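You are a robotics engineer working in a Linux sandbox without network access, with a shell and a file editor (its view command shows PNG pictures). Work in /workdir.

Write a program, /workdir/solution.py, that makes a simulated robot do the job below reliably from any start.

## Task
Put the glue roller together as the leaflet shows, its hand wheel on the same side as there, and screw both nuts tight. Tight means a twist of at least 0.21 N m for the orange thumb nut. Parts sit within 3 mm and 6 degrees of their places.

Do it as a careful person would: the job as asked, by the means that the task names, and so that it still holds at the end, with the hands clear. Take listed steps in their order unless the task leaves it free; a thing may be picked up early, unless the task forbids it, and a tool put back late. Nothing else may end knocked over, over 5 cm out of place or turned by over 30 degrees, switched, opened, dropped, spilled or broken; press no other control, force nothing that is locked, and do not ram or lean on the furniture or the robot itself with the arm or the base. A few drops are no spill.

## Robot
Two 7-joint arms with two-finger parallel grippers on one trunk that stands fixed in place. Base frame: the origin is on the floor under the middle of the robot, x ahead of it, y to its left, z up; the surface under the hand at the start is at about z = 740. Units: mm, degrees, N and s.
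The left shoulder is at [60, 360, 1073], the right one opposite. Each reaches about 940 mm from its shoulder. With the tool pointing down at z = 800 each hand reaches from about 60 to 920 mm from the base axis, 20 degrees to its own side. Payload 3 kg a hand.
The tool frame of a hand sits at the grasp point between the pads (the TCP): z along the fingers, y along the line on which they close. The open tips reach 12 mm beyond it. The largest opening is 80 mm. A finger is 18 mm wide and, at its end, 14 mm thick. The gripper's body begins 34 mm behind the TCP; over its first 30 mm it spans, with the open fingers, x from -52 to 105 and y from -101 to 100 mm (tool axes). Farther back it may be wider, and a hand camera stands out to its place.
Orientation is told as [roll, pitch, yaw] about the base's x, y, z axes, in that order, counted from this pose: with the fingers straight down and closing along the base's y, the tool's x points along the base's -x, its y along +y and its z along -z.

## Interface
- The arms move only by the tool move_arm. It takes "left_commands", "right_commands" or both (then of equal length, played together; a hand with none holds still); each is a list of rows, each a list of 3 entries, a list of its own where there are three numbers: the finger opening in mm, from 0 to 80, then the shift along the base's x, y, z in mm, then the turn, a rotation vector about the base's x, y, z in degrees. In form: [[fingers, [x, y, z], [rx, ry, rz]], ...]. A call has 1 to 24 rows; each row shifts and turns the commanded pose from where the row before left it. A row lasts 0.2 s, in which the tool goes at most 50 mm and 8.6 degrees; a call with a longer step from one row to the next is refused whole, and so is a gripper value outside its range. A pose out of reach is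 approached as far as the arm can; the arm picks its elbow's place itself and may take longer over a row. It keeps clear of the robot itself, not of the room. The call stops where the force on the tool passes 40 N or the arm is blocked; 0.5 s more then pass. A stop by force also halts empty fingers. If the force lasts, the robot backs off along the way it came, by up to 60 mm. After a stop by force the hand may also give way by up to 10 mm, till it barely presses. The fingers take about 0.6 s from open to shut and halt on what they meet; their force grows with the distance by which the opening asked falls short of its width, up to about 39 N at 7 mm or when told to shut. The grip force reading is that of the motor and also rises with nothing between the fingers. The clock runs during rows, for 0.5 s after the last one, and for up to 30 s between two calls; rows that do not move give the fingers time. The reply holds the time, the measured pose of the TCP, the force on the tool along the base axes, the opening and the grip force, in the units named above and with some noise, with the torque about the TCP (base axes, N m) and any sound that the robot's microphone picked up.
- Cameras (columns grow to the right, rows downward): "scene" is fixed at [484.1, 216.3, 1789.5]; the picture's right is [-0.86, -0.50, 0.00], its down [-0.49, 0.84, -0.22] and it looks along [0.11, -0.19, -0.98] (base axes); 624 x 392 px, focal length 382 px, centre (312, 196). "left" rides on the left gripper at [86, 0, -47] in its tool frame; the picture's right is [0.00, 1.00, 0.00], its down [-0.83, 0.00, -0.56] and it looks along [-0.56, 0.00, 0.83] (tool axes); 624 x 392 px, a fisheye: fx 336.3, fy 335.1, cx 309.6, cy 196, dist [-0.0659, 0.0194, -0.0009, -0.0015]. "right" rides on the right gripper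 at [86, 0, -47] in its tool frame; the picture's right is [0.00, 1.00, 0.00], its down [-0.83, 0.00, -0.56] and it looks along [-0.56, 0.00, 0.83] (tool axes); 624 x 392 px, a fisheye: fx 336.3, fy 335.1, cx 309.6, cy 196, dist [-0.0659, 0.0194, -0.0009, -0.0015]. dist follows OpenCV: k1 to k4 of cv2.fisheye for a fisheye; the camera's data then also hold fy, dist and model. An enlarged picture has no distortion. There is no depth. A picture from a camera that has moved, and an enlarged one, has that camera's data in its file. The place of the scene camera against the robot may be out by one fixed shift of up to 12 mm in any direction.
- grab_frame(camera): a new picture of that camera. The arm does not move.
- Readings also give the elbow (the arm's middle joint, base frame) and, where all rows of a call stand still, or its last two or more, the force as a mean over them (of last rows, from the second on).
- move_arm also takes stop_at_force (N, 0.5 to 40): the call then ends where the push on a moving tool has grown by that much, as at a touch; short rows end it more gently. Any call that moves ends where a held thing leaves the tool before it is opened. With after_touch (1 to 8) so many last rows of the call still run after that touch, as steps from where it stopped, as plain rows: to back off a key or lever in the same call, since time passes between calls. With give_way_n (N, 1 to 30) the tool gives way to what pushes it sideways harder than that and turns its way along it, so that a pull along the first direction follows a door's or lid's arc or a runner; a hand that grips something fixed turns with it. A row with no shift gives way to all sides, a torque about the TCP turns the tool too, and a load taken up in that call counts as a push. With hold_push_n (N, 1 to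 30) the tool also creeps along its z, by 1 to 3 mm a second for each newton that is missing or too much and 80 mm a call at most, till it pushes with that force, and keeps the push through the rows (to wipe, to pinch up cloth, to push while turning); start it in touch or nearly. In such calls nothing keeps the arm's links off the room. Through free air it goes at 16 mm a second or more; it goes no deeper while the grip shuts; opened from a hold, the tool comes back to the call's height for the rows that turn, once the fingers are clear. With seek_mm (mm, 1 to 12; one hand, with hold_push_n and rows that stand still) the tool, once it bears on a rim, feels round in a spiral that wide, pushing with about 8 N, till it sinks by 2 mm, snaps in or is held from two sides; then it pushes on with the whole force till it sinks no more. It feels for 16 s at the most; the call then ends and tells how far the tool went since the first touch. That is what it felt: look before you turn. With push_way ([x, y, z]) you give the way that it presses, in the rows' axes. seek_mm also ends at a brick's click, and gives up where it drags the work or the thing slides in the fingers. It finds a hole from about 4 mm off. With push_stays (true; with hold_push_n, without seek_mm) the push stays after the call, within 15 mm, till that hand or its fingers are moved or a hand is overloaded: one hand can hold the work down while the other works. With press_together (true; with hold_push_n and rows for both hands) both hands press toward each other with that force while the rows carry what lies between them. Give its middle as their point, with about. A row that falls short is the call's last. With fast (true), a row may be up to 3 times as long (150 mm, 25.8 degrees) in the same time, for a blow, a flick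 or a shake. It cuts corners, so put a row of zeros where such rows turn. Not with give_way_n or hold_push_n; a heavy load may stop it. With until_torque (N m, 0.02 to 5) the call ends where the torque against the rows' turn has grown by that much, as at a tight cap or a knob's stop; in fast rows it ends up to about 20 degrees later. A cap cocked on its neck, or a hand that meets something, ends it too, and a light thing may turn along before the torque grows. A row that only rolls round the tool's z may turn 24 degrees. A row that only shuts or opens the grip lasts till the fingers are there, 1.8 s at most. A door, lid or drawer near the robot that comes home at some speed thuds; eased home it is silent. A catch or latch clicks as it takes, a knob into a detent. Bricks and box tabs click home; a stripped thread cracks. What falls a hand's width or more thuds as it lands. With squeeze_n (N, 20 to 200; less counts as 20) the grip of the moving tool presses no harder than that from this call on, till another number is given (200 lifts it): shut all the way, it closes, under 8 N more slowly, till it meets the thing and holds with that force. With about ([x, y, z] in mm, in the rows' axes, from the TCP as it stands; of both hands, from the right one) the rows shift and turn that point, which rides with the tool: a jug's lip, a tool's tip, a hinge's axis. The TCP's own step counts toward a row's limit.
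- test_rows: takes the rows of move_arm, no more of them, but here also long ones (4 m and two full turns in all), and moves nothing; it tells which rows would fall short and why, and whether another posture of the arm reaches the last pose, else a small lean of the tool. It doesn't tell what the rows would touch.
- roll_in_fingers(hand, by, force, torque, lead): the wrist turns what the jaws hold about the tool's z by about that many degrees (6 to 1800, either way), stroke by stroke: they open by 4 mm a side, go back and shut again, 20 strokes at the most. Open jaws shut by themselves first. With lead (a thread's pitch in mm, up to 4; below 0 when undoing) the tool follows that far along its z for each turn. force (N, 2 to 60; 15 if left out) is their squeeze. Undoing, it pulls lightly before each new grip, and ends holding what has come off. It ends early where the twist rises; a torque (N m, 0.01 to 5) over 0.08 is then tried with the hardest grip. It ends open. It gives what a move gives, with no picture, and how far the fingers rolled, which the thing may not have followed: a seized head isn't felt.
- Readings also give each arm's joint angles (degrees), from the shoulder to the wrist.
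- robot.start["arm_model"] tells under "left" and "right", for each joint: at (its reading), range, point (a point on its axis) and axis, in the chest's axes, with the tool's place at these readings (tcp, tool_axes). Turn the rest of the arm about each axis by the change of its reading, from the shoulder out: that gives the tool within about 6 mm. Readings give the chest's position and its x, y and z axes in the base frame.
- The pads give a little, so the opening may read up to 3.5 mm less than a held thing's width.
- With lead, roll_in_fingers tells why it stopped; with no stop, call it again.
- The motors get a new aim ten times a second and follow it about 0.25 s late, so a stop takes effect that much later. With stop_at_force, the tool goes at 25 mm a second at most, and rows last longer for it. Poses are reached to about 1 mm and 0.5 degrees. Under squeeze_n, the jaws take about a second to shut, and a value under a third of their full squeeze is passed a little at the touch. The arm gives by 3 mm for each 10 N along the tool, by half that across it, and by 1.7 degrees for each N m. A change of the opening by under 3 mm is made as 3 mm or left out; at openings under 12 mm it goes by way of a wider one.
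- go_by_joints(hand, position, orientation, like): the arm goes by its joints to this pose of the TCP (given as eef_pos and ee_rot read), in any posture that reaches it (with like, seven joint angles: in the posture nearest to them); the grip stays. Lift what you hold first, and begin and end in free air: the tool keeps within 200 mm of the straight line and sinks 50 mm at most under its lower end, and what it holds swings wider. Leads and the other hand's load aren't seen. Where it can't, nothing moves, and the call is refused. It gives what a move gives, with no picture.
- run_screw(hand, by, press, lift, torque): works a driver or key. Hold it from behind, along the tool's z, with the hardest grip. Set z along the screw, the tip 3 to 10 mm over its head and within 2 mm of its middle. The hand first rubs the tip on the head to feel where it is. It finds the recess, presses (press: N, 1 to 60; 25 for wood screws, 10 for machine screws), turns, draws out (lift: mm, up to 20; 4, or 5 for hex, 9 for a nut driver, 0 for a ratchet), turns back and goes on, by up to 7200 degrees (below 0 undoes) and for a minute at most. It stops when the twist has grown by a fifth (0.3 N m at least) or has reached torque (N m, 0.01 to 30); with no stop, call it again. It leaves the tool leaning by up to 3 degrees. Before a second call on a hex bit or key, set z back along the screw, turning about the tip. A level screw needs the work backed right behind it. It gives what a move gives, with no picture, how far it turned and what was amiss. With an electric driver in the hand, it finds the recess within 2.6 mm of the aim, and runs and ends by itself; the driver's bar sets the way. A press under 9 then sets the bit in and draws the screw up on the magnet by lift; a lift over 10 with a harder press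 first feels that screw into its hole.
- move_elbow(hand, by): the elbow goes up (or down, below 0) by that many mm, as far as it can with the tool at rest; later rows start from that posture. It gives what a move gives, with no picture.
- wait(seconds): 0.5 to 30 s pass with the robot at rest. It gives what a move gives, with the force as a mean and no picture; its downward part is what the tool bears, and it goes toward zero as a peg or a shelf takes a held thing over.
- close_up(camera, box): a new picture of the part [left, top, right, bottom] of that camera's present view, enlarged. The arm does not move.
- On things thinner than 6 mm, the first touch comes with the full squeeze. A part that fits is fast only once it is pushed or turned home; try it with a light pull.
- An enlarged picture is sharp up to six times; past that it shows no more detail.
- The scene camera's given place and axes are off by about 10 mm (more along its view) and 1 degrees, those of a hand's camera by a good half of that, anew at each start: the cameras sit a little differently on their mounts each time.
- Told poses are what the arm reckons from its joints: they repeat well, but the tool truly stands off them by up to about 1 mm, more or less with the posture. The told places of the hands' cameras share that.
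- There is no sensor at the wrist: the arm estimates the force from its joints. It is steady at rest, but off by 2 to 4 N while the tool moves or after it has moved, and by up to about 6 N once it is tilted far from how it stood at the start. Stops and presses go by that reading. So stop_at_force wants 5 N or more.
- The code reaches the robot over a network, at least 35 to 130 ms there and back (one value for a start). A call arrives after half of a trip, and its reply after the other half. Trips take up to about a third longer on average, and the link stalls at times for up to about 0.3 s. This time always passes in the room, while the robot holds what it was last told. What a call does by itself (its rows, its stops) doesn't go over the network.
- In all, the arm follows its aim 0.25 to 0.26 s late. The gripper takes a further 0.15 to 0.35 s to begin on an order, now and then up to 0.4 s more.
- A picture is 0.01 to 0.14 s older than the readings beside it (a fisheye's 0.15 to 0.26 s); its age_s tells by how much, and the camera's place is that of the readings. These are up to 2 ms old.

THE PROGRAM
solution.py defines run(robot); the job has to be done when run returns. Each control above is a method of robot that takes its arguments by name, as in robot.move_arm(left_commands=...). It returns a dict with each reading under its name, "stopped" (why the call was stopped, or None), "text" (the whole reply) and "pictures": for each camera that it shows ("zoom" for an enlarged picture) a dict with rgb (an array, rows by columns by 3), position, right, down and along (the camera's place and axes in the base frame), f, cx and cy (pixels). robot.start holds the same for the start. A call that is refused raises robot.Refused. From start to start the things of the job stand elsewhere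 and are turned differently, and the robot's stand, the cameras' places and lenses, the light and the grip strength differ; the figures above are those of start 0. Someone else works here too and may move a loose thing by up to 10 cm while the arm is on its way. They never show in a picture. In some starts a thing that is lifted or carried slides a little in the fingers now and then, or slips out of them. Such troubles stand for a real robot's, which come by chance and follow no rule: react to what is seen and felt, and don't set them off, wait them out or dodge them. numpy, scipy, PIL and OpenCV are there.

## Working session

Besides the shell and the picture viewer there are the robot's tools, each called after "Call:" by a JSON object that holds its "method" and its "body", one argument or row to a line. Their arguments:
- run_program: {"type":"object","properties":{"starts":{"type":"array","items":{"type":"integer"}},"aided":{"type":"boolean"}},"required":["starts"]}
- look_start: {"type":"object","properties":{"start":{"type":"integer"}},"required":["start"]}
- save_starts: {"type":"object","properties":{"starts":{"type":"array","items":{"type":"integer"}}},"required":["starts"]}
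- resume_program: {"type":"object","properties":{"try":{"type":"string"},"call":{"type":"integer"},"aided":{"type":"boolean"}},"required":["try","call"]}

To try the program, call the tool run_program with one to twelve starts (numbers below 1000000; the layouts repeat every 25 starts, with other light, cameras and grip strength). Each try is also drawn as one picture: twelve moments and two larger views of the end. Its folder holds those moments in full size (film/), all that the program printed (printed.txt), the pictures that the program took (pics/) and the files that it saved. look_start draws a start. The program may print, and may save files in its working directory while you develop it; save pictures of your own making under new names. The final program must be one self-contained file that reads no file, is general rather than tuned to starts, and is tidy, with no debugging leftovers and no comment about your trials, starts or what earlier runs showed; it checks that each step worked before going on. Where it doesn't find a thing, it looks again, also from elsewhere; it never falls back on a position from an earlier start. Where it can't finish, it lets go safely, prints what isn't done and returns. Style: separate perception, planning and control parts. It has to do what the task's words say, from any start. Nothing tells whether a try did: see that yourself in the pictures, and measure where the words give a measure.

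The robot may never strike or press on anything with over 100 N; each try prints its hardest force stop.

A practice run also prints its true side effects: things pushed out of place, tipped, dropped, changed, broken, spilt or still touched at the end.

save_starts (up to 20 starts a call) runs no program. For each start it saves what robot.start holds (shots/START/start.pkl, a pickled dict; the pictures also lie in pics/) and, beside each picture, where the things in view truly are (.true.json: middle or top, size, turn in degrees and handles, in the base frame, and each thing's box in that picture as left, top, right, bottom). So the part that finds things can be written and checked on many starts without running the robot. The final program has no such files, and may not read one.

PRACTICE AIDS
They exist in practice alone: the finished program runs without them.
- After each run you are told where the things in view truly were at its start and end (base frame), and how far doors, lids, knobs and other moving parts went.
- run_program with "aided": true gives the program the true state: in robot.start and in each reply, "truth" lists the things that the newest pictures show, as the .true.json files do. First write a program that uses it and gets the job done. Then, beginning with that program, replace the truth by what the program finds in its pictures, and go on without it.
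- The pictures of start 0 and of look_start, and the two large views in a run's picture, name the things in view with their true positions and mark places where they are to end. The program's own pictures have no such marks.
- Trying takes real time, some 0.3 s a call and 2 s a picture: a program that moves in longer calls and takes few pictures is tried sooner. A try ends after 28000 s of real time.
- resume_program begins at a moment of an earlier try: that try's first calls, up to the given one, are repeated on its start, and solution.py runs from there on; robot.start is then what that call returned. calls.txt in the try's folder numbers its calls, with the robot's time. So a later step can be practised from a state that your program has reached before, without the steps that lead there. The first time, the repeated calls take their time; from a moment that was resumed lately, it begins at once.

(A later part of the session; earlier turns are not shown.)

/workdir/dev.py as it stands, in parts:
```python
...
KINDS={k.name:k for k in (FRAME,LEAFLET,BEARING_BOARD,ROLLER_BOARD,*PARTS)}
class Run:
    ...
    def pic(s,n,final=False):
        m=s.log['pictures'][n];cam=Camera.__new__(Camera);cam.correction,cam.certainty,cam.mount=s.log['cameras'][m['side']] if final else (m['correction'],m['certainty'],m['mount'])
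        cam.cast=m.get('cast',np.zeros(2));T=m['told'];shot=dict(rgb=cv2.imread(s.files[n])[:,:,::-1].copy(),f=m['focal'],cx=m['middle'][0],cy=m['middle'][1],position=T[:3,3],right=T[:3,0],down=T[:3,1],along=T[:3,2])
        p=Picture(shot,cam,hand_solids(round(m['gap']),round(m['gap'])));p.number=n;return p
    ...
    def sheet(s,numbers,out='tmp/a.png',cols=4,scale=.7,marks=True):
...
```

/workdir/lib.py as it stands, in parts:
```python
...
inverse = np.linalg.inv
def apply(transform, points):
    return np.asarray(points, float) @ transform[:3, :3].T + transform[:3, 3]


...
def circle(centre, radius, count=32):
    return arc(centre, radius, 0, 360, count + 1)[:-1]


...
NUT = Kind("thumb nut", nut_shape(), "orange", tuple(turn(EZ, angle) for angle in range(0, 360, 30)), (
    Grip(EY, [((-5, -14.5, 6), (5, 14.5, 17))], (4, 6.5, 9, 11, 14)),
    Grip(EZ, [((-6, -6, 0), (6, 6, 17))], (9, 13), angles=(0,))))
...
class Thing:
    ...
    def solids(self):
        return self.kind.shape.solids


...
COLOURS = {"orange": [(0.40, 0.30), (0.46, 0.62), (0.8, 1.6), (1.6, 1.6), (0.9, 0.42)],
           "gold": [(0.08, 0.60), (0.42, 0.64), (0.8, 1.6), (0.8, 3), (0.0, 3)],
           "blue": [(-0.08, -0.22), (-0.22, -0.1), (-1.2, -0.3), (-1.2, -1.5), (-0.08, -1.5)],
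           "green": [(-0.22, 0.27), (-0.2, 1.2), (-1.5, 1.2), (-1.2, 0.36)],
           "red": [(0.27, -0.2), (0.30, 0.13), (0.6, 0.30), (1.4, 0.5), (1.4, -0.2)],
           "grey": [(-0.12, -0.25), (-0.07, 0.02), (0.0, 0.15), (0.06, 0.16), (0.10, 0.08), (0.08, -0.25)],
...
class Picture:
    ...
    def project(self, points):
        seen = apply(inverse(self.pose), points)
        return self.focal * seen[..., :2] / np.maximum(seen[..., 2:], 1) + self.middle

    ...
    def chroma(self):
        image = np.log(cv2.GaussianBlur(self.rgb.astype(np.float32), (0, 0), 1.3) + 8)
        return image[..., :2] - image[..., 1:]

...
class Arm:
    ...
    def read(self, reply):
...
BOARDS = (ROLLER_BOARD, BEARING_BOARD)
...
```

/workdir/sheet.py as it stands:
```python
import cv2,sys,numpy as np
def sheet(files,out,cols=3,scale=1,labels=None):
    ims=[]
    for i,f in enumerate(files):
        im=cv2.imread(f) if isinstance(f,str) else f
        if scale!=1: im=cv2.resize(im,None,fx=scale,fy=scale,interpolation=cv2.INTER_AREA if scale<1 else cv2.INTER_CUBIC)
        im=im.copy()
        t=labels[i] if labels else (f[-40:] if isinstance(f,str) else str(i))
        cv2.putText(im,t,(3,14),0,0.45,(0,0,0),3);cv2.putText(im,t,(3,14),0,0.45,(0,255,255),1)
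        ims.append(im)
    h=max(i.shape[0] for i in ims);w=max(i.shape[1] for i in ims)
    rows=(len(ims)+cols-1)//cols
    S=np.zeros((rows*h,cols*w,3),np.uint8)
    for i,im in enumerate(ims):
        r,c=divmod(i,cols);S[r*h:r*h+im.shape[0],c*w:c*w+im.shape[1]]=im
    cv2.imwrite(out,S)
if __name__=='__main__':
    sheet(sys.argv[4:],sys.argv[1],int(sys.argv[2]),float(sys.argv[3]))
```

```bash
cd /workdir && cat src/60_handling.py src/70_job.py; cat hooks.py quick.py ex_job.py res.py summ.py
```

```text
# ======================================================================================
# Handling: taking a part, lining it up by sight, putting it in or down
# ======================================================================================
LINED_UP, LEAST_SLIP = 0.45, 0.6
TOUCH, SLIDING = 6.0, 14.0
THREAD_PITCH, THREAD_LENGTH = 1.0, STUD_TOP - POST_TOP - 8
SNUG, TIGHT = 0.3, 0.42


def press_on(thing, stance):
    """How far past its place a part is lowered, so that the place bears it before the fingers open."""
    return 0.0 if stance.fall else 1.5 + 0.3 * thing.kind.weight


class Handler:
    def __init__(self, bench):
        self.bench = bench

    def take(self, thing, arm, grasp, stance):
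        """Check from just above that the thing still lies there, and grip it."""
        bench, kind, thing.pose = self.bench, thing.kind, stance.rest
        arm.set_fingers(stance.opening)
        bench.travel(arm, backed_off(stance.tool, HOVER))
        picture = arm.photograph(thing.centre, kind.shape.radius + 20)
        match = best_fit(kind, [thing.pose], picture, ON_TABLE if kind.stands else NEARLY, bench.others(thing),
                         (1.5, 4))
        tool = stance.tool
        if match.seen > 0.2:
            if match.score < GOOD_SCORE:
                raise Setback(f"the {kind.name} is not where it was")
            place = on_table(match.pose) if kind.stands else Obstacles(bench.others(thing)).rested(kind, match.pose)
            tool, thing.pose = place @ inverse(thing.pose) @ tool, place
        arm.aim = picture.tool
        if not (arm.feel_to(backed_off(tool, 25)) and arm.feel_to(backed_off(tool, 4)) and arm.feel_to(tool, 1.5, 7)):
            if difference(arm.tool, tool)[0] > 2.5:
                arm.feel_to(backed_off(arm.aim, HOVER))
                raise Setback(f"the fingers met something on their way to the {kind.name}")
            arm.follow([backed_off(arm.tool, 0.8)])
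        arm.set_fingers(0)
        arm.load, arm.origin = thing, thing.pose
        arm.grasp = Grasp(inverse(thing.pose) @ arm.tool, max(arm.gap, 8) if grasp.rough else grasp.width)
        if not arm.holds():
            self.let_go(arm, stance.opening)
            raise Setback(f"the fingers did not close on the {kind.name}")

    def pick_up(self, thing, transfer):
        arm = transfer.arm
        self.take(thing, arm, transfer.grasp, transfer.take)
        start = arm.tool
        try:
            if not (arm.follow([shift(z=6) @ arm.aim], 2) and arm.follow([shift(z=HOVER - 6) @ arm.aim], 10)):
                raise Setback(f"the {thing.kind.name} did not come up")
            if not transfer.grasp.rough:
                self.see_load(arm, arm.photograph(apply(arm.tool, 15 * EZ), thing.kind.shape.radius + 25))
        except Setback:
            if arm.gap > 2:
                arm.feel_to(start, 4, TOUCH)
                self.let_go(arm, min(arm.gap + 8, transfer.take.opening))
            raise

    def see_load(self, arm, picture, least_slip=0.0):
        """Note how the part sits between the pads, where it may have slid or swung."""
        thing, blockers = arm.load, self.bench.others()
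        if not arm.holds():
            raise Setback(f"the {thing.kind.name} has left the fingers")
        spread = np.r_[2.0, 2.0, 2.0, np.where(np.abs(arm.grasp.tool[:3, 1]) > 0.7, 3.0, 0.25)]
        in_hand = inverse(arm.grasp.squared().tool)
        match = best_fit(thing.kind, [picture.tool @ in_hand], picture, spread, blockers)
        if match.score < SURE_SCORE - 0.08:
            slips = itertools.product((0, -5, 5), (0, 5, 10), (0, -10, 10, -22, 22))
            starts = [picture.tool @ shift(x, 0, z) @ turn(EY, angle) @ in_hand for x, z, angle in slips]
            match = best_fit(thing.kind, [match.pose] + starts, picture, spread, blockers, (2.0,))
        if match.score < GOOD_SCORE:
            raise Setback(f"the {thing.kind.name} is not in the fingers as it should be")
        thing.pose = picture.tool @ inverse(arm.grasp.tool)
        if picture.apparent_move(thing.solids.corners, thing.pose, match.pose) > least_slip:
            thing.pose, arm.grasp = match.pose, Grasp(inverse(match.pose) @ picture.tool, arm.grasp.width)

    def misfit(self, arm, wanted):
        """The move that would bring the held part to the wanted pose in the frame."""
        picture = arm.photograph(apply(arm.tool, 25 * EZ), 75)
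        self.see_load(arm, picture, LEAST_SLIP)
        return self.bench.see_frame(picture, [arm.load]) @ wanted @ inverse(arm.load.pose)

    def line_up(self, arm, step):
        """Bring the held part over its seat, correcting by sight; give the stance and the way left to go."""
        bench, thing, planned = self.bench, arm.load, None
        for count in range(7):
            if planned is None or max(difference(planned.tool, arm.grasp.tool) / np.array([1.5, 3])) > 1:
                planned, stance = arm.grasp, plan_leaving(arm, arm.grasp, seat_site(step, bench.frame, bench.others()))
                if stance is None:
                    raise Setback(f"the {thing.kind.name} can't go in as it is held")
                entry = inverse(bench.frame.pose) @ shift(z=step.entry) @ stance.rest
                bench.travel(arm, raised(shift(z=step.entry) @ stance.rest @ planned.tool, arm.bodies()))
                move = self.misfit(arm, entry)
                continue
            goal = move @ arm.aim
            if not arm.follow([shift(z=max(arm.aim[2, 3] - goal[2, 3], 0)) @ goal], 5) or not arm.feel_to(goal):
                raise Setback(f"the {thing.kind.name} met something above its place")
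            move = self.misfit(arm, entry)
            corners = apply(thing.pose, thing.solids.corners)
            lower = corners[corners[:, 2] < corners[:, 2].min() + 8]
            misses = (apply(move, lower) - lower) @ bench.frame.pose[:3, :2]
            miss = max(np.abs(misses).max() / (1 + thing.kind.shape.radius // 40), 0.7 * abs(misses[:, 0].mean()))
            if miss < LINED_UP + 0.06 * count:
                return stance, thing.pose[2, 3] - (move @ thing.pose)[2, 3] + step.entry - stance.fall
        raise Setback(f"the {thing.kind.name} could not be lined up")

    def lower(self, arm, depth, beyond, force=TOUCH, aside=np.zeros(3)):
        """Sink by that much and a little more, slowly at both ends; give how much of the depth is left."""
        start, level, end = arm.aim, arm.tool[2, 3], depth + beyond
        in_slot = max(force, SLIDING) if depth > 30 else force
        for until, step, limit in ((min(end, 7), 1.0, force), (depth - 3, 4.0, in_slot), (end, 1.0, in_slot)):
            goal = pose(aside * (until > 7) - until * EZ) @ start
            if goal[2, 3] < arm.aim[2, 3] - 0.2 and not arm.feel_to(goal, step, limit):
                break
        return depth - (level - arm.tool[2, 3])

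    def let_go(self, arm, opening):
        arm.set_fingers(opening)
        arm.load = None
        if not arm.feel_to(backed_off(arm.aim, HOVER)):
            raise Setback("the fingers caught on their way out")

    def put_in(self, arm, step):
        """Lower the held part onto its seat; where it sticks, draw it back and line it up anew."""
        thing = arm.load
        for count in range(4):
            stance, depth = self.line_up(arm, step)
            start, aside = arm.tool, (1 + count / 2) * step.aside * self.bench.frame.pose[:3, 0]
            left = self.lower(arm, depth, press_on(thing, stance), TOUCH + 1 + 2.5 * count, aside)
            if not arm.holds():
                raise Setback(f"the {thing.kind.name} has left the fingers")
            if left < 1.7:
                self.let_go(arm, stance.opening)
                thing.pose = stance.rest
                return
            arm.feel_to(start, 3, 20)
        raise Setback(f"the {thing.kind.name} sticks on its way in")

    def set_on_stud(self, arm, step):
        _, depth = self.line_up(arm, step)
        if np.linalg.norm(arm.grasp.tool[:2, 3]) > 1.5:
            raise Setback("the thumb nut is not in the middle of the fingers")
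        if abs(self.lower(arm, depth, 0.0) - THREAD_LENGTH + 0.5) > 1.8 or not arm.holds():
            raise Setback("the thumb nut did not come to rest on its stud")

    def screw_down(self, arm, thing, step):
        """Turn a nut that stands on its stud, between the fingers, till it is down on the bar and tight."""
        by = 450.0
        for _ in range(8):
            arm.screw(by=by, lead=THREAD_PITCH, torque=SNUG)
            arm.load, snug = None, bool(arm.stopped)
            height = self.centre_on_nut(arm, thing, step)
            if snug and height < 1.3:
                arm.screw(by=40, lead=THREAD_PITCH, torque=TIGHT)
                return self.let_go(arm, arm.opening)
            by = min(360 * max(height + 0.7, 0.5) / THREAD_PITCH, 1800)
        raise Setback("the thumb nut does not get tight")

    def centre_on_nut(self, arm, thing, step):
        """Bring the open fingers squarely round a nut on its stud; give its height over the bar."""
        picture = arm.photograph(apply(arm.tool, 20 * EZ), 65)
        seat = self.bench.see_frame(picture) @ step.seat
        starts = [shift(z=height) @ seat @ turn(EZ, angle) for height in (0, 3, 6) for angle in (0, 10, 20)]
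        match = best_fit(NUT, starts, picture, NEARLY, self.bench.others(thing), (1.5,))
        x, y, height = apply(inverse(seat), match.pose[:3, 3])
        if match.score < GOOD_SCORE or np.hypot(x, y) > 2.5:
            thing.step = None
            raise Setback("the thumb nut is not on its stud")
        thing.pose, thing.step, arm.aim = match.pose, step, picture.tool
        level = align(picture.tool[:3, 2], -EZ) @ picture.tool
        arm.follow([pose(apply(seat, (0, 0, height + arm.grasp.tool[2, 3])), level[:3, :3])], 3)
        return height

    def put_down(self, arm, sites):
        """Set the held part down on the first of these sites that allows it."""
        thing = arm.load
        for site in sites:
            stance = plan_leaving(arm, arm.grasp, site)
            if stance and plan_route(arm, site.obstacles, shift(z=15) @ stance.tool):
                break
        else:
            raise Setback(f"there is no room to put the {thing.kind.name} down")
        self.bench.travel(arm, shift(z=15) @ stance.tool)
        self.lower(arm, 15.0, press_on(thing, stance))
        thing.pose = stance.rest
        self.let_go(arm, stance.opening)

    def rake(self, thing, arm, tool, move):
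        """Press the shut fingers lightly on a part and draw it along."""
        arm.set_fingers(0)
        self.bench.travel(arm, shift(z=15) @ tool)
        self.lower(arm, 15.0, 2.0)
        arm.follow([pose(move) @ arm.aim], 4, stop_at_force=20)
        thing.pose = pose(move) @ thing.pose
        arm.feel_to(shift(z=HOVER) @ arm.aim)

    def drag(self, arm, grasp, stance, poses):
        frame = self.bench.frame
        self.take(frame, arm, grasp, stance)
        arm.load, start = None, arm.aim
        way = [pose(start[:3, 3] - (poses[0] @ grasp.tool)[:3, 3]) @ place @ grasp.tool for place in poses[1:]]
        arm.follow(way, 5.0, stop_at_force=32)
        self.bench.set_frame(arm.tool @ inverse(arm.grasp.tool))
        self.let_go(arm, stance.opening)
        self.bench.measure_frame(arm, 3)


# ======================================================================================
# The job
# ======================================================================================
class Job:
    def __init__(self, robot):
        self.bench = Bench(robot)
        self.handler = Handler(self.bench)
        self.handled = None
        self.steps_left = list(STEPS)

    def do(self):
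        self.persist(self.bench.survey, 3)
        self.persist(self.bring_frame_near, 8)
        for step in STEPS:
            self.persist(partial(self.advance, step), 10)
            self.steps_left.remove(step)

    def withdraw(self):
        """Set down whatever is held, and take the hands away."""
        for action in (self.free_hands, *(partial(self.bench.park, arm) for arm in self.bench.arms)):
            try:
                action()
            except Setback as setback:
                print(f"Setback: {setback}.")

    def persist(self, action, tries):
        """Repeat an action till it says that it is done, putting things straight after each setback."""
        upset = False
        for _ in range(tries):
            try:
                if upset:
                    self.recover()
                upset = False
                if action():
                    return
            except Setback as setback:
                print(f"Setback: {setback}.")
                upset = True
        raise Hopeless("too many tries")

    def recover(self):
        self.free_hands()
        self.bench.forget(self.handled)
        self.handled = None
        if self.bench.all_of(FRAME):
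            self.bench.check_frame()

    def free_hands(self):
        bench = self.bench
        for arm in bench.arms:
            arm.settle()
            if arm.load and arm.gap > 2:
                self.handler.put_down(arm, refuges(arm, bench.others()))
            elif arm.load:
                arm.load.pose, arm.load = arm.tool, None

    def arm_for(self, *kinds):
        things = self.bench.all_of(*kinds) or [self.bench.frame]
        return self.bench.nearest_arm(np.mean([thing.centre for thing in things], 0))

    def bring_frame_near(self):
        """Give the frame one pull toward the robot; True once no pull helps any more."""
        bench = self.bench
        pull = Dragging(bench.frame, bench.others(bench.frame), self.arm_for(NUT, BAR, CAP),
                        self.arm_for(STEEL, RUBBER)).plan()
        if pull:
            self.handler.drag(*pull)
        return pull is None

    def advance(self, step):
        """Take a part to its seat or, where that can't be done in one go, to a better place; True once it is in."""
        bench, handler = self.bench, self.handler
        for thing in bench.things:
            if thing.step is step:
                return self.finish_nut(thing)
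        plans = {thing: plan_transfer(bench.arms, grasps_of(step.kind), lying_site(thing, bench.others(thing)),
                                      seat_site(step, bench.frame, bench.others(thing)))
                 for thing in bench.loose(step.kind)}
        thing = self.handled = min(plans, key=lambda thing: plans[thing].cost if plans[thing] else np.inf)
        if plans[thing] is None:
            self.restage(thing)
            return False
        arm = plans[thing].arm
        handler.pick_up(thing, plans[thing])
        if step.kind is NUT:
            handler.set_on_stud(arm, step)
            handler.screw_down(arm, thing, step)
            return True
        handler.put_in(arm, step)
        return bench.inspect(arm, thing, step)

    def finish_nut(self, thing):
        """Go back to a nut that is on its thread but not yet tight."""
        site = lying_site(thing, self.bench.others(thing))
        site.most_lean = 4.0
        plan = plan_transfer(self.bench.arms, grasps_of(NUT), site, site)
        if plan is None:
            raise Setback("the thumb nut is out of reach")
        self.handler.take(thing, plan.arm, plan.grasp, plan.take)
        plan.arm.load = None
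        self.handler.screw_down(plan.arm, thing, thing.step)
        return True

    def restage(self, thing):
        bench, handler = self.bench, self.handler
        setting = bench.arms, thing, bench.others(thing), bench.nearest_arm(thing.centre).kinematics.shoulder
        if plan := plan_restaging(*setting):
            transfer, site = plan
            handler.pick_up(thing, transfer)
            handler.put_down(transfer.arm, [site])
        elif plan := plan_raking(*setting):
            handler.rake(thing, *plan)
        else:
            raise Setback(f"there is no way to take the {thing.kind.name}")
        bench.forget(thing)


def run(robot):
    job = Job(robot)
    try:
        job.do()
    except Exception as reason:
        print(f"Giving up: {reason}.")
    job.withdraw()
    if job.steps_left:
        print("Not done: " + ", ".join(step.kind.name for step in job.steps_left) + ".")
    else:
        print("The glue roller is put together and both nuts are tight.")
# ---- development hooks (never in the final file)
import pickle as _pickle, time as _time, sys as _sys, traceback as _tb
np.set_printoptions(precision=1, suppress=True, linewidth=200)
_LOG = dict(pictures=[], events=[], truth={})
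_T0 = _time.time()
if __name__ != 'lib': _sys.stdout = open('log.txt', 'w', buffering=1)
_STATE = dict(calls=0, time=0.0)
def _show(T): return f'{T[:3,3]} {Rotation.from_matrix(T[:3,:3]).as_euler("xyz",degrees=True)}'
def _say(*a): print(f'[{_STATE["calls"]} {_STATE["time"]:.0f}s r{_time.time()-_T0:.0f}]', *a, flush=True)
class _Spy:
    def __init__(s, robot):
        s._r = robot; s.start = robot.start; s.Refused = robot.Refused; s._note(robot.start)
        s.start = dict(s.start); s.start['pictures'] = dict(s.start.get('pictures') or {})
        for side in ('left', 'right'): s.start['pictures'].setdefault(side, dict(f=1, cx=0, cy=0, position=[0, 0, 0], right=[1, 0, 0], down=[0, 1, 0], along=[0, 0, 1]))
    def _note(s, r):
        for t in r.get('truth', []) or []:
            _LOG['truth'][(t['name'], tuple(t['centre']))] = (_STATE['calls'], t)
    def __getattr__(s, n):
        f = getattr(s._r, n)
        def g(**k):
            r = f(**k); _STATE['calls'] += 1; _STATE['time'] = r.get('time', _STATE['time']); s._note(r)
            if n == 'go_by_joints': _say('UNWIND')
            if r.get('stopped'): _say('STOPPED', n, r['stopped'][:150].replace('the force on the tool changed by as much as was asked; the commanded pose now lies on the row', 'touch|').split('|')[0])
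            for l in r['text'].split('\n'):
                if n == 'move_elbow' or 'joints allow' in l or not l.strip() or l[:30] in (r.get('stopped') or ''): continue
                if ': ' not in l[:26] and n != 'close_up' or 'sound' in l or 'reach' in l: _say('   TEXT', l[:400])
            return r
        return g
_photograph = Arm.photograph
def _photo(self, point, radius):
    p = _photograph(self, point, radius); p.number = len(_LOG['pictures'])
    _LOG['pictures'].append(dict(call=_STATE['calls'], side=self.side, told=p.told, tool=p.tool, gap=self.gap, focal=p.focal, middle=p.middle,
        point=np.array(point), radius=radius, correction=self.camera.correction.copy(), certainty=self.camera.certainty.copy(), aim=self.aim, read=self.tool, mount=self.camera.mount, cast=self.camera.cast))
    return p
Arm.photograph = _photo
_fit, _search, _calibrate = fit, search, calibrate
_DEPTH = [0]
def _record(what, kind, m, pictures, **k):
    _LOG['events'].append(dict(what=what, kind=kind.name, pose=m.pose.copy(), score=m.score, seen=m.seen, tint=m.tint, pictures=[p.number for p in pictures], **k))
    _say(f'  {what} {kind.name} p{[p.number for p in pictures]} {m.score:.2f} seen {m.seen:.2f} tint {m.tint:.2f} {_show(m.pose)}', k.get('note', ''))
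def fit(kind, start, pictures, *a, **k):
    m = _fit(kind, start, pictures, *a, **k)
    if not _DEPTH[0]:
        d = inverse(start) @ m.pose
        _record('fit', kind, m, pictures, start=start.copy(), note=f'moved {d[:3,3]} {rotation_vector(d)}')
    return m
def search(kind, seeds, pictures, *a, **k):
    _DEPTH[0] += 1
    try: m = _search(kind, seeds, pictures, *a, **k)
    finally: _DEPTH[0] -= 1
    _record('search', kind, m, pictures, seeds=np.array(seeds))
    return m
_best_fit = best_fit
def best_fit(kind, starts, picture, *a, **k):
    _DEPTH[0] += 1
    try: m = _best_fit(kind, starts, picture, *a, **k)
    finally: _DEPTH[0] -= 1
    d = inverse(starts[0]) @ m.pose
    _record('best', kind, m, [picture], start=starts[0].copy(), note=f'n{len(starts)} moved {d[:3,3]} {rotation_vector(d)}')
    return m
def calibrate(pictures, *a):
    m = _calibrate(pictures, *a); c = pictures[0].camera; sd = np.sqrt(np.diag(np.linalg.inv(c.certainty)))
    _say('calibrated', c.correction[:3, 3], rotation_vector(c.correction), 'sd', sd[:3], np.degrees(sd[3:]), 'cast', 100 * c.cast)
    return m
_patches_in = Bench.patches_in
def _pi(self, tiles):
    r = _patches_in(self, tiles); pictures = [t.pictures[0] for t in tiles]
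    _LOG['events'].append(dict(what='patches', pictures=[p.number for p in pictures], things=[(t.kind.name, t.pose.copy()) for t in self.others()]))
    _say('patches', ' | '.join(f'{p.colour} {p.centre[0]:.0f},{p.centre[1]:.0f} a{p.area:.0f}' for p in r))
    return r
Bench.patches_in = _pi
def _dump(bench):
    _LOG['things'] = [(t.kind.name, t.pose, STEPS.index(t.step) if t.step else None) for t in bench.things]
    _LOG['cameras'] = {a.side: (a.camera.correction, a.camera.certainty, a.camera.mount) for a in bench.arms}
    _pickle.dump(_LOG, open('log.pkl', 'wb'))
_STATES = {}
def _state(bench, name):
    _STATES[name] = dict(call=_STATE['calls'], things=[(t.kind.name, t.pose.copy(), STEPS.index(t.step) if t.step else None) for t in bench.things],
        arms={a.side: dict(camera=dict(a.camera.__dict__), aim=a.aim, opening=a.opening, load=bench.things.index(a.load) if a.load else None,
              grasp=a.grasp and (a.grasp.tool, a.grasp.width), origin=a.origin) for a in bench.arms})
    _LOG['states'] = _STATES; _LOG.setdefault('first', _STATES[name]['things']); _say('STATE', name); _dump(bench)
def _restore(bench, blob):
    import base64
    s = _pickle.loads(base64.b64decode(blob)); kinds = {k.name: k for k in (FRAME, LEAFLET, *BOARDS, *PARTS)}
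    bench.things = [Thing(kinds[n], T, STEPS[k] if k is not None else None) for n, T, k in s['things']]; _STATE['calls'] = s['call']
    for a in bench.arms:
        d = s['arms'][a.side]; a.camera.__dict__.update(d['camera']); a.aim, a.opening = (d['aim'], d['opening']) if d['aim'] is not None else (a.aim, a.opening)
        a.load = bench.things[d['load']] if d['load'] is not None else None; a.grasp = d['grasp'] and Grasp(*d['grasp']); a.origin = d.get('origin')
def _wrap(cls, name, before=None, after=None):
    f = getattr(cls, name)
    def g(*a, **k):
        if before: _say(name, before(*a, **k))
        r = f(*a, **k)
        try:
            if after: _say(name, '->', after(r, *a, **k))
        except Exception as e: _say('hook', name, e)
        return r
    setattr(cls, name, g)
def _lean(T): return f'{angle_between(T[:3,2],-EZ):.0f}'
_wrap(Handler, 'take', lambda s, t, arm, g, st: f'{t.kind.name} {t.centre} {arm.side} w{g.width:.0f} tcp{g.tool[:3,3]} lean {_lean(st.tool)} open {st.opening:.0f} cost {g.cost:.1f}+{st.cost:.1f}',
      lambda r, s, t, arm, g, st: f'gap {arm.gap} F{arm.force} M{arm.moment} tcp{arm.grasp.tool[:3,3]}')
_wrap(Handler, 'pick_up', None, lambda r, s, t, p: f'gap {p.arm.gap} F{p.arm.force} M{p.arm.moment} tcp{p.arm.grasp.tool[:3,3]} {rotation_vector(p.arm.grasp.tool @ DOWN)} x{t.pose[:3,0]}')
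_wrap(Handler, 'line_up', None, lambda r, s, arm, step: f'{step.kind.name} lean {_lean(r[0].tool)} fall {r[0].fall:.1f} open {r[0].opening:.0f} cost {r[0].cost:.1f} depth {r[1]:.1f}')
_wrap(Handler, 'put_down', lambda s, arm, st: arm.load.kind.name, lambda r, s, arm, st: f'{arm.tool[:3,3]}')
_wrap(Handler, 'misfit', None, lambda m, s, arm, *a: f'{apply(m, arm.load.centre) - arm.load.centre} {rotation_vector(m)}')
_wrap(Handler, 'lower', None, lambda r, s, arm, d, *a: f'{d:.1f} left {r:.1f} F{arm.force}')
_wrap(Handler, 'drag', lambda s, arm, g, st, poses: f'{flat(poses[0])} to {flat(poses[-1])}', lambda r, s, *a: f'{flat(s.bench.frame.pose)}')
_wrap(Handler, 'rake', lambda s, t, arm, tool, move: f'{t.kind.name} {t.centre} {move} lean {_lean(tool)}')
_wrap(Handler, 'centre_on_nut', None, lambda r, *a: f'{r:.1f}')
_wrap(Arm, 'screw', None, lambda r, s, **k: f"{k['by']:.0f} {k['torque']} " + ' '.join(l for l in s.report.split('\n') if l.startswith(('fingers rolled', 'strokes'))) + f' F{s.force}')
_wrap(Bench, 'inspect', None, lambda r, s, arm, t, step: f'{t.kind.name} {r}')
_send = Arm._send
def _snd(self, rows, **o):
    r = _send(self, rows, **o)
    with open('moves.txt', 'a') as f:
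        print(_STATE['calls'], self.side[0], len(rows), np.sum([x[1] for x in rows], 0).round(1), np.sum([x[2] for x in rows], 0).round(1), 'open', round(rows[-1][0]), o, '| at', self.tool[:3, 3], 'lag', (self.tool[:3, 3] - self.aim[:3, 3]).round(1),
              rotation_vector(self.tool @ inverse(self.aim)).round(1), 'F', self.force, 'M', self.moment, 'gap', self.gap, 'q', self.joints.round().astype(int), (self.stopped or '')[:20], file=f)
    return r
Arm._send = _snd
def _quick(self, arm, thing, step):
    for _ in range(3):
        arm.screw(by=450, lead=THREAD_PITCH, torque=SNUG); arm.load = None
        if self.centre_on_nut(arm, thing, step) < 5.9: break
    self.let_go(arm, arm.opening)
Handler.screw_down = _quick
def run(robot):
    job = Job(_Spy(robot)); bench = job.bench
    try:
        if '_BLOB' in globals(): _restore(bench, _BLOB)
        else: job.persist(bench.survey, 3)
        _state(bench, 'surveyed')
        if not any(t.step for t in bench.things): job.persist(job.bring_frame_near, 8)
        _state(bench, 'dragged')
        for k, step in enumerate(STEPS):
            if not any(t.step is step for t in bench.things):
                job.persist(partial(job.advance, step), 10 if '_BLOB' not in globals() else 6)
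                _state(bench, f'step{k}')
            job.steps_left.remove(step)
    except Exception:
        _tb.print_exc(file=_sys.stdout, limit=-3)
    try: job.withdraw()
    except Exception: _tb.print_exc(file=_sys.stdout, limit=-3)
    _dump(bench)
    _say('left', len(job.steps_left))
"""res.py RUN STATE files...: build with that state embedded. STATE 'end:CALL[:k]' takes the last dump, with step k done"""
import sys,pickle,base64,glob,subprocess
d=sorted(glob.glob(f'/workdir/runs/{sys.argv[1]}*'))[-1];log=pickle.load(open(d+'/log.pkl','rb'))
if sys.argv[2].startswith('end'):
    from lib import *
    a=sys.argv[2].split(':');s=list(log['states'].values())[-1];s['call']=int(a[1]);T=s['things']=list(log['things'])
    for v in s['arms'].values(): v['aim']=None
    for k in map(int,a[2:]):
        seat=[t[1] for t in T if t[0]=='frame'][0]@STEPS[k].seat
        i=min((i for i,t in enumerate(T) if t[0]==STEPS[k].kind.name),key=lambda i:difference(T[i][1],seat)[0]);T[i]=(T[i][0],seat,k)
else: s=log['states'][sys.argv[2]]
open('/workdir/tmp/blob.py','w').write(f'_BLOB = {base64.b64encode(pickle.dumps(s))!r}\n')
subprocess.run(['python3','build.py','hooks.py','tmp/blob.py']+sys.argv[3:]);print(d,'call',s['call'])
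"""summ.py RUN : short account of each try of a run"""
import sys,glob,re
for d in sorted(glob.glob(f'/workdir/runs/{sys.argv[1]}*'),key=lambda d:int(d.split('start')[-1])):
    L=open(d+'/log.txt').read().split('\n');out=[];n=0;low={};last='';step='survey'
    for l in L:
        m=re.match(r'\[(\d+) (\d+)s r(\d+)\] +(.*)',l);t=m.group(4) if m else l.strip()
        if m: call,real=m.group(1),m.group(3)
        if t.startswith('STATE'): step=t[6:]
        if t.startswith('take ') and '->' not in t: last=t.split(' [')[0][5:]
        if t.startswith('misfit'): n+=1
        if t.startswith('line_up'):
            if n>4: out.append(f'{call}:lineup{n}({last})')
            n=0
        if b:=re.match(r'best (.*?) p\[(\d+)\] ([\d.]+)',t):
            if float(b.group(3))<0.55: low.setdefault(b.group(1),[]).append(f'p{b.group(2)}:{b.group(3)}')
        if b:=re.match(r'lower -> ([\d.]+) left ([-\d.]+)',t):
            if float(b.group(2))>1.7 and last!='thumb nut': out.append(f'{call}:stuck {last} {b.group(2)}/{b.group(1)}')
        if t.startswith('put_down') and '->' not in t: out.append(f'{call}:down({last})')
        if t.startswith('drag ->'): out.append('drag')
        if t.startswith('inspect') and 'False' in t: out.append(f'{call}:UNSEATED {last}')
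        if t.startswith('UNWIND'): out.append('unwind')
        if t.startswith('Setback'): out.append(f'{call}:!{t[9:]}')
        if 'Error' in t or 'Hopeless:' in t: out.append('!!'+t)
        if t.startswith('TEXT') or t.startswith('STOPPED') and 'touch' not in t and 'twist' not in t: out.append(f'{call}:{t[:110]}')
        if re.match(r'left \d',t): out.append(t)
    print(d.split('/')[-1],f'calls {call} real {real}',step,'|',' ; '.join(out),'| low',' '.join(f"{k} {','.join(v[:4])}" for k,v in low.items()))
```

```bash
cd /workdir && cat ed.py dev.py offline.py | head -150; ls runs | tail -30
```

```text
def sub(f,a,b,n=1):
    f='/workdir/'+f
    s=open(f).read(); assert s.count(a)>=1,(f,a[:60]); assert n==0 or s.count(a)==1,('many',f,a[:60]); open(f,'w').write(s.replace(a,b))
def cut(f,a,b,new):
    """replace from the start of a up to (not including) b"""
    f='/workdir/'+f
    s=open(f).read(); assert s.count(a)==1,(f,a[:60],s.count(a)); i=s.index(a); j=s.index(b,i+len(a)) if b else len(s); open(f,'w').write(s[:i]+new+s[j:])
import pickle,time,sys,glob,json
from lib import *
from sheet import sheet
np.set_printoptions(precision=2,suppress=True,linewidth=170)
def rpy(T): return Rotation.from_matrix(T[:3,:3]).as_euler('xyz',degrees=True)
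def show(T): return f'{T[:3,3]} {rpy(T)}'
def draw(pic,items,z=1,flip=True):
    im=cv2.resize(pic.rgb[:,:,::-1],None,fx=z,fy=z,interpolation=cv2.INTER_CUBIC)
    cols=[(255,255,0),(255,0,255),(0,255,0),(0,0,255)]
    for j,(kind,T) in enumerate(items):
        s=kind.shape;idx=s.facing(apply(inverse(T),pic.eye));P=apply(T,s.points[idx])
        for u in pic.project(P[pic.shows(P)]):cv2.circle(im,tuple(int(a) for a in ((u+.5)*z-.5)*16),12,cols[j%4],-1,cv2.LINE_AA,4)
    return np.ascontiguousarray(im[::-1,::-1]) if flip else im
KINDS={k.name:k for k in (FRAME,LEAFLET,BEARING_BOARD,ROLLER_BOARD,*PARTS)}
class Run:
    def __init__(s,name):
        s.dir=sorted(glob.glob(f'/workdir/runs/{name}*'))[-1] if not str(name).startswith('/') else name
        s.log=pickle.load(open(s.dir+'/log.pkl','rb'));s.files=sorted(glob.glob(s.dir+'/pics/*_zoom.png'),key=lambda f:int(f.split('/')[-1].split('_')[0]))
        s.files=s.files[len(s.files)-len(s.log['pictures']):];s.start=int(s.dir.split('start')[-1].split('_')[0]);s.events=s.log['events']
    def pic(s,n,final=False):
        m=s.log['pictures'][n];cam=Camera.__new__(Camera);cam.correction,cam.certainty,cam.mount=s.log['cameras'][m['side']] if final else (m['correction'],m['certainty'],m['mount'])
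        cam.cast=m.get('cast',np.zeros(2));T=m['told'];shot=dict(rgb=cv2.imread(s.files[n])[:,:,::-1].copy(),f=m['focal'],cx=m['middle'][0],cy=m['middle'][1],position=T[:3,3],right=T[:3,0],down=T[:3,1],along=T[:3,2])
        p=Picture(shot,cam,hand_solids(round(m['gap']),round(m['gap'])));p.number=n;return p
    def things(s): return [Thing(KINDS[n],T,STEPS[k] if k is not None else None) for n,T,k in s.log['things']]
    def sheet(s,numbers,out='tmp/a.png',cols=4,scale=.7,marks=True):
        ims=[];labels=[]
        for n in numbers:
            ev=[e for e in s.events if n in e['pictures'] and 'kind' in e] if marks else []
            best={}
            for e in ev:
                if e['kind'] not in best or len(e['pictures'])<=2:best[e['kind']]=e
            ims.append(draw(s.pic(n),[(KINDS[e['kind']],e['pose']) for e in best.values()]));labels.append(f'{n} '+' '.join(f"{e['kind'][:6]} {e['score']:.2f}" for e in best.values()))
        sheet(ims,out,cols,scale,labels)
from dev import *
import warnings;warnings.simplefilter("ignore")
class Fake:
    def __init__(s,n): s.start=pickle.load(open(f'/workdir/shots/{n%25}/start.pkl','rb'))
def bench_of(name):
    r=Run(name);b=Bench(Fake(r.start));b.things=[Thing(KINDS[n],T) for n,T,k in r.log.get('first',r.log['things'])]
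    if name=='010_start5': b.things=[t for t in b.things if not (t.kind is BAR and np.linalg.norm(t.centre[:2]-(845,-179))<40)]
    for t in b.things:
        if t.kind is TROUGH and t.pose[2,2]<0: t.pose=t.pose@shift(z=29.7)@turn(EX,180)
    for t in b.all_of(*PARTS): t.pose=Obstacles(b.others(t)).rested(t.kind,t.pose)
    return b
def gs(t):
    g=t.grasp;ang=angle_between(g.tool[:3,2],-EZ)
    return f'{t.arm.side[0]} cost {t.cost:.1f} (g{g.cost:.1f} t{t.take.cost:.1f} l{t.leave.cost:.1f}) w{g.width:.0f} ang {ang:.0f} tcp {g.tool[:3,3].round(0)} lean {angle_between(t.take.tool[:3,2],-EZ):.0f}/{angle_between(t.leave.tool[:3,2],-EZ):.0f} open {t.take.opening-g.width:.0f}/{t.leave.opening-g.width:.0f} fall {t.leave.fall:.0f}'
def play(b,verbose=True):
    say=print if verbose else lambda *a:None
    left,right=b.arms;out=[]
    for _ in range(5):
        t0=time.time();d=Dragging(b.frame,b.others(b.frame),right,left);s=flat(b.frame.pose)
        say('frame',s,'short',d.shortfall(s).round(),'awk',d.awkwardness(s).round(),'margin',d.margin(s).round())
        p=d.plan()
        if not p: break
        say('  pull',p[0].side,p[1].tool[:3,3],len(p[3])*10-10,f'{time.time()-t0:.1f}s');b.set_frame(p[3][-1]);out.append(f'pull{len(p[3])*10-10}')
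    out.append(f'short {d.shortfall(s):.0f} awk {d.awkwardness(s):.0f}')
    for step in STEPS:
        for leg in range(4):
            t0=time.time();loose=[t for t in b.all_of(step.kind) if not t.step]
            plans=[(plan_transfer(b.arms,grasps_of(step.kind),lying_site(t,b.others(t)),seat_site(step,b.frame,b.others(t))),t) for t in loose]
            plans=[p for p in plans if p[0]]
            if plans:
                p,t=min(plans,key=lambda p:p[0].cost);say(step.kind.name[:8],t.centre.round(),gs(p),f'{time.time()-t0:.1f}s');t.step=step;t.pose=p.leave.rest
                if p.cost>9: out.append(f'{step.kind.name[:4]} {p.cost:.0f}')
                break
            t=loose[0];p=next(filter(None,(plan_transfer(b.arms,grasps_of(step.kind),lying_site(t,b.others(t)),site) for site in resting_sites(t.kind,ways_to_rest(t.kind),b.others(t),b.nearest_arm(t.centre).kinematics.shoulder))),None)
            if not p: say('!!! NO PLAN',step.kind.name,show(t.pose));out.append('NO '+step.kind.name);t.step=step;t.pose=b.frame.pose@step.seat;break
            say(' stage',step.kind.name[:8],t.centre.round(),gs(p),show(p.leave.rest),f'{time.time()-t0:.1f}s');t.pose=p.leave.rest;out.append('stage '+step.kind.name[:5])
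    return out
if __name__=='__main__':
    print({k.name:len(grasps_of(k)) for k in KINDS.values() if k.grips})
    for a in sys.argv[1:]: print(a,play(bench_of(a),len(sys.argv)<4))
019_start10
020_start10
021_start10
022_start0
022_start1
022_start2
022_start3
022_start4
022_start5
023_start4
024_start4
025_start4
026_start0
026_start1
026_start2
026_start4
026_start5
026_start6
027_start0
027_start1
027_start2
027_start4
027_start5
027_start6
028_start10
028_start11
028_start12
028_start7
028_start8
028_start9
```

```bash
cd /workdir && cat > tmp/glare.py <<'E'
from dev import *
import matplotlib; matplotlib.use('Agg')
import matplotlib.pyplot as plt
names=['026_start0','027_start1','027_start2','027_start4','027_start5','027_start6','028_start7','028_start8','028_start9','028_start11','028_start12']
fig,ax=plt.subplots(3,4,figsize=(16,11));ax=ax.ravel()
for a,name in zip(ax,names):
    r=Run(name);things=[Thing(KINDS[n],T) for n,T,k in r.log['first']];call=r.log['states']['surveyed']['call']
    S={'nut':[],'gold':[],'rest':[]}
    for n,m in enumerate(r.log['pictures']):
        if m['call']>call or n<8: continue
        p=r.pic(n,True);ch=p.chroma()-p.camera.cast;red=cv2.GaussianBlur(p.rgb[...,0].astype(np.float32),(0,0),1.3)
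        lab=np.zeros(red.shape,np.uint8)
        for t in things:
            if t.kind in BOARDS: continue
            for body in t.solids.bodies:
                c=apply(t.pose,body)
                if apply(inverse(p.pose),c)[:,2].min()>15: cv2.fillConvexPoly(lab,cv2.convexHull(p.project(c).astype(np.int32)),1 if t.kind is NUT else 2 if t.kind.colour=='gold' else 3)
        k=np.ones((7,7),np.uint8)
        for key,mask in (('nut',cv2.erode((lab==1).astype(np.uint8),k)),('gold',cv2.erode((lab==2).astype(np.uint8),k)),('rest',cv2.erode((lab==0).astype(np.uint8),np.ones((21,21),np.uint8)))):
            sel=(mask>0)&(red>215);S[key].append(ch[sel])
    for key,c in (('rest','k'),('gold','g'),('nut','r')):
        v=np.vstack(S[key]);tot=len(v);v=v[np.random.permutation(len(v))[:3000]];a.plot(v[:,0],v[:,1],c+'.',ms=1,label=f'{key} {tot}')
    for key in('orange','gold'):
        P=np.array(COLOURS[key]+COLOURS[key][:1]);a.plot(*P.T,'b',lw=.7)
    a.set_xlim(-.1,1);a.set_ylim(0,1.5);a.set_title(name);a.legend()
plt.tight_layout();plt.savefig('tmp/a.png',dpi=80)
E
./py tmp/glare.py
```

```text
Traceback (most recent call last):
  File "/workdir/tmp/glare.py", line 2, in <module>
    import matplotlib; matplotlib.use('Agg')
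    ^^^^^^^^^^^^^^^^^
ModuleNotFoundError: No module named 'matplotlib'
```

```bash
cd /workdir && python3 - <<'E'
s=open('tmp/glare.py').read()
s=s.replace("import matplotlib; matplotlib.use('Agg')\nimport matplotlib.pyplot as plt\n","")
s=s.replace("fig,ax=plt.subplots(3,4,figsize=(16,11));ax=ax.ravel()\nfor a,name in zip(ax,names):","ims=[];labels=[]\nfor name in names:")
i=s.index("    for key,c in (('rest'")
s=s[:i]+'''    im=np.full((375,330,3),255,np.uint8);px=lambda v:np.c_[(v[:,0]+.1)*300,375-v[:,1]*250].astype(np.int32)
    for x in np.arange(0,1,.2): cv2.polylines(im,[px(np.array([(x,0),(x,1.5)]))],False,(220,220,220))
    for y in np.arange(0,1.5,.2): cv2.polylines(im,[px(np.array([(-.1,y),(1,y)]))],False,(220,220,220))
    for key,c in (('rest',(0,0,0)),('gold',(0,160,0)),('nut',(0,0,255))):
        v=np.vstack(S[key]);v=v[np.random.permutation(len(v))[:3000]]
        for u in px(v): cv2.circle(im,tuple(int(a) for a in u),0,c)
    for key in('orange','gold'): cv2.polylines(im,[px(np.array(COLOURS[key]))],True,(255,0,0))
    ims.append(im);labels.append(name[4:]+' '+' '.join(str(len(np.vstack(S[k]))//100) for k in S))
sheet(ims,'tmp/a.png',4,1,labels)
'''
open('tmp/glare.py','w').write(s)
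E
./py tmp/glare.py
```

```text
(no output)
```

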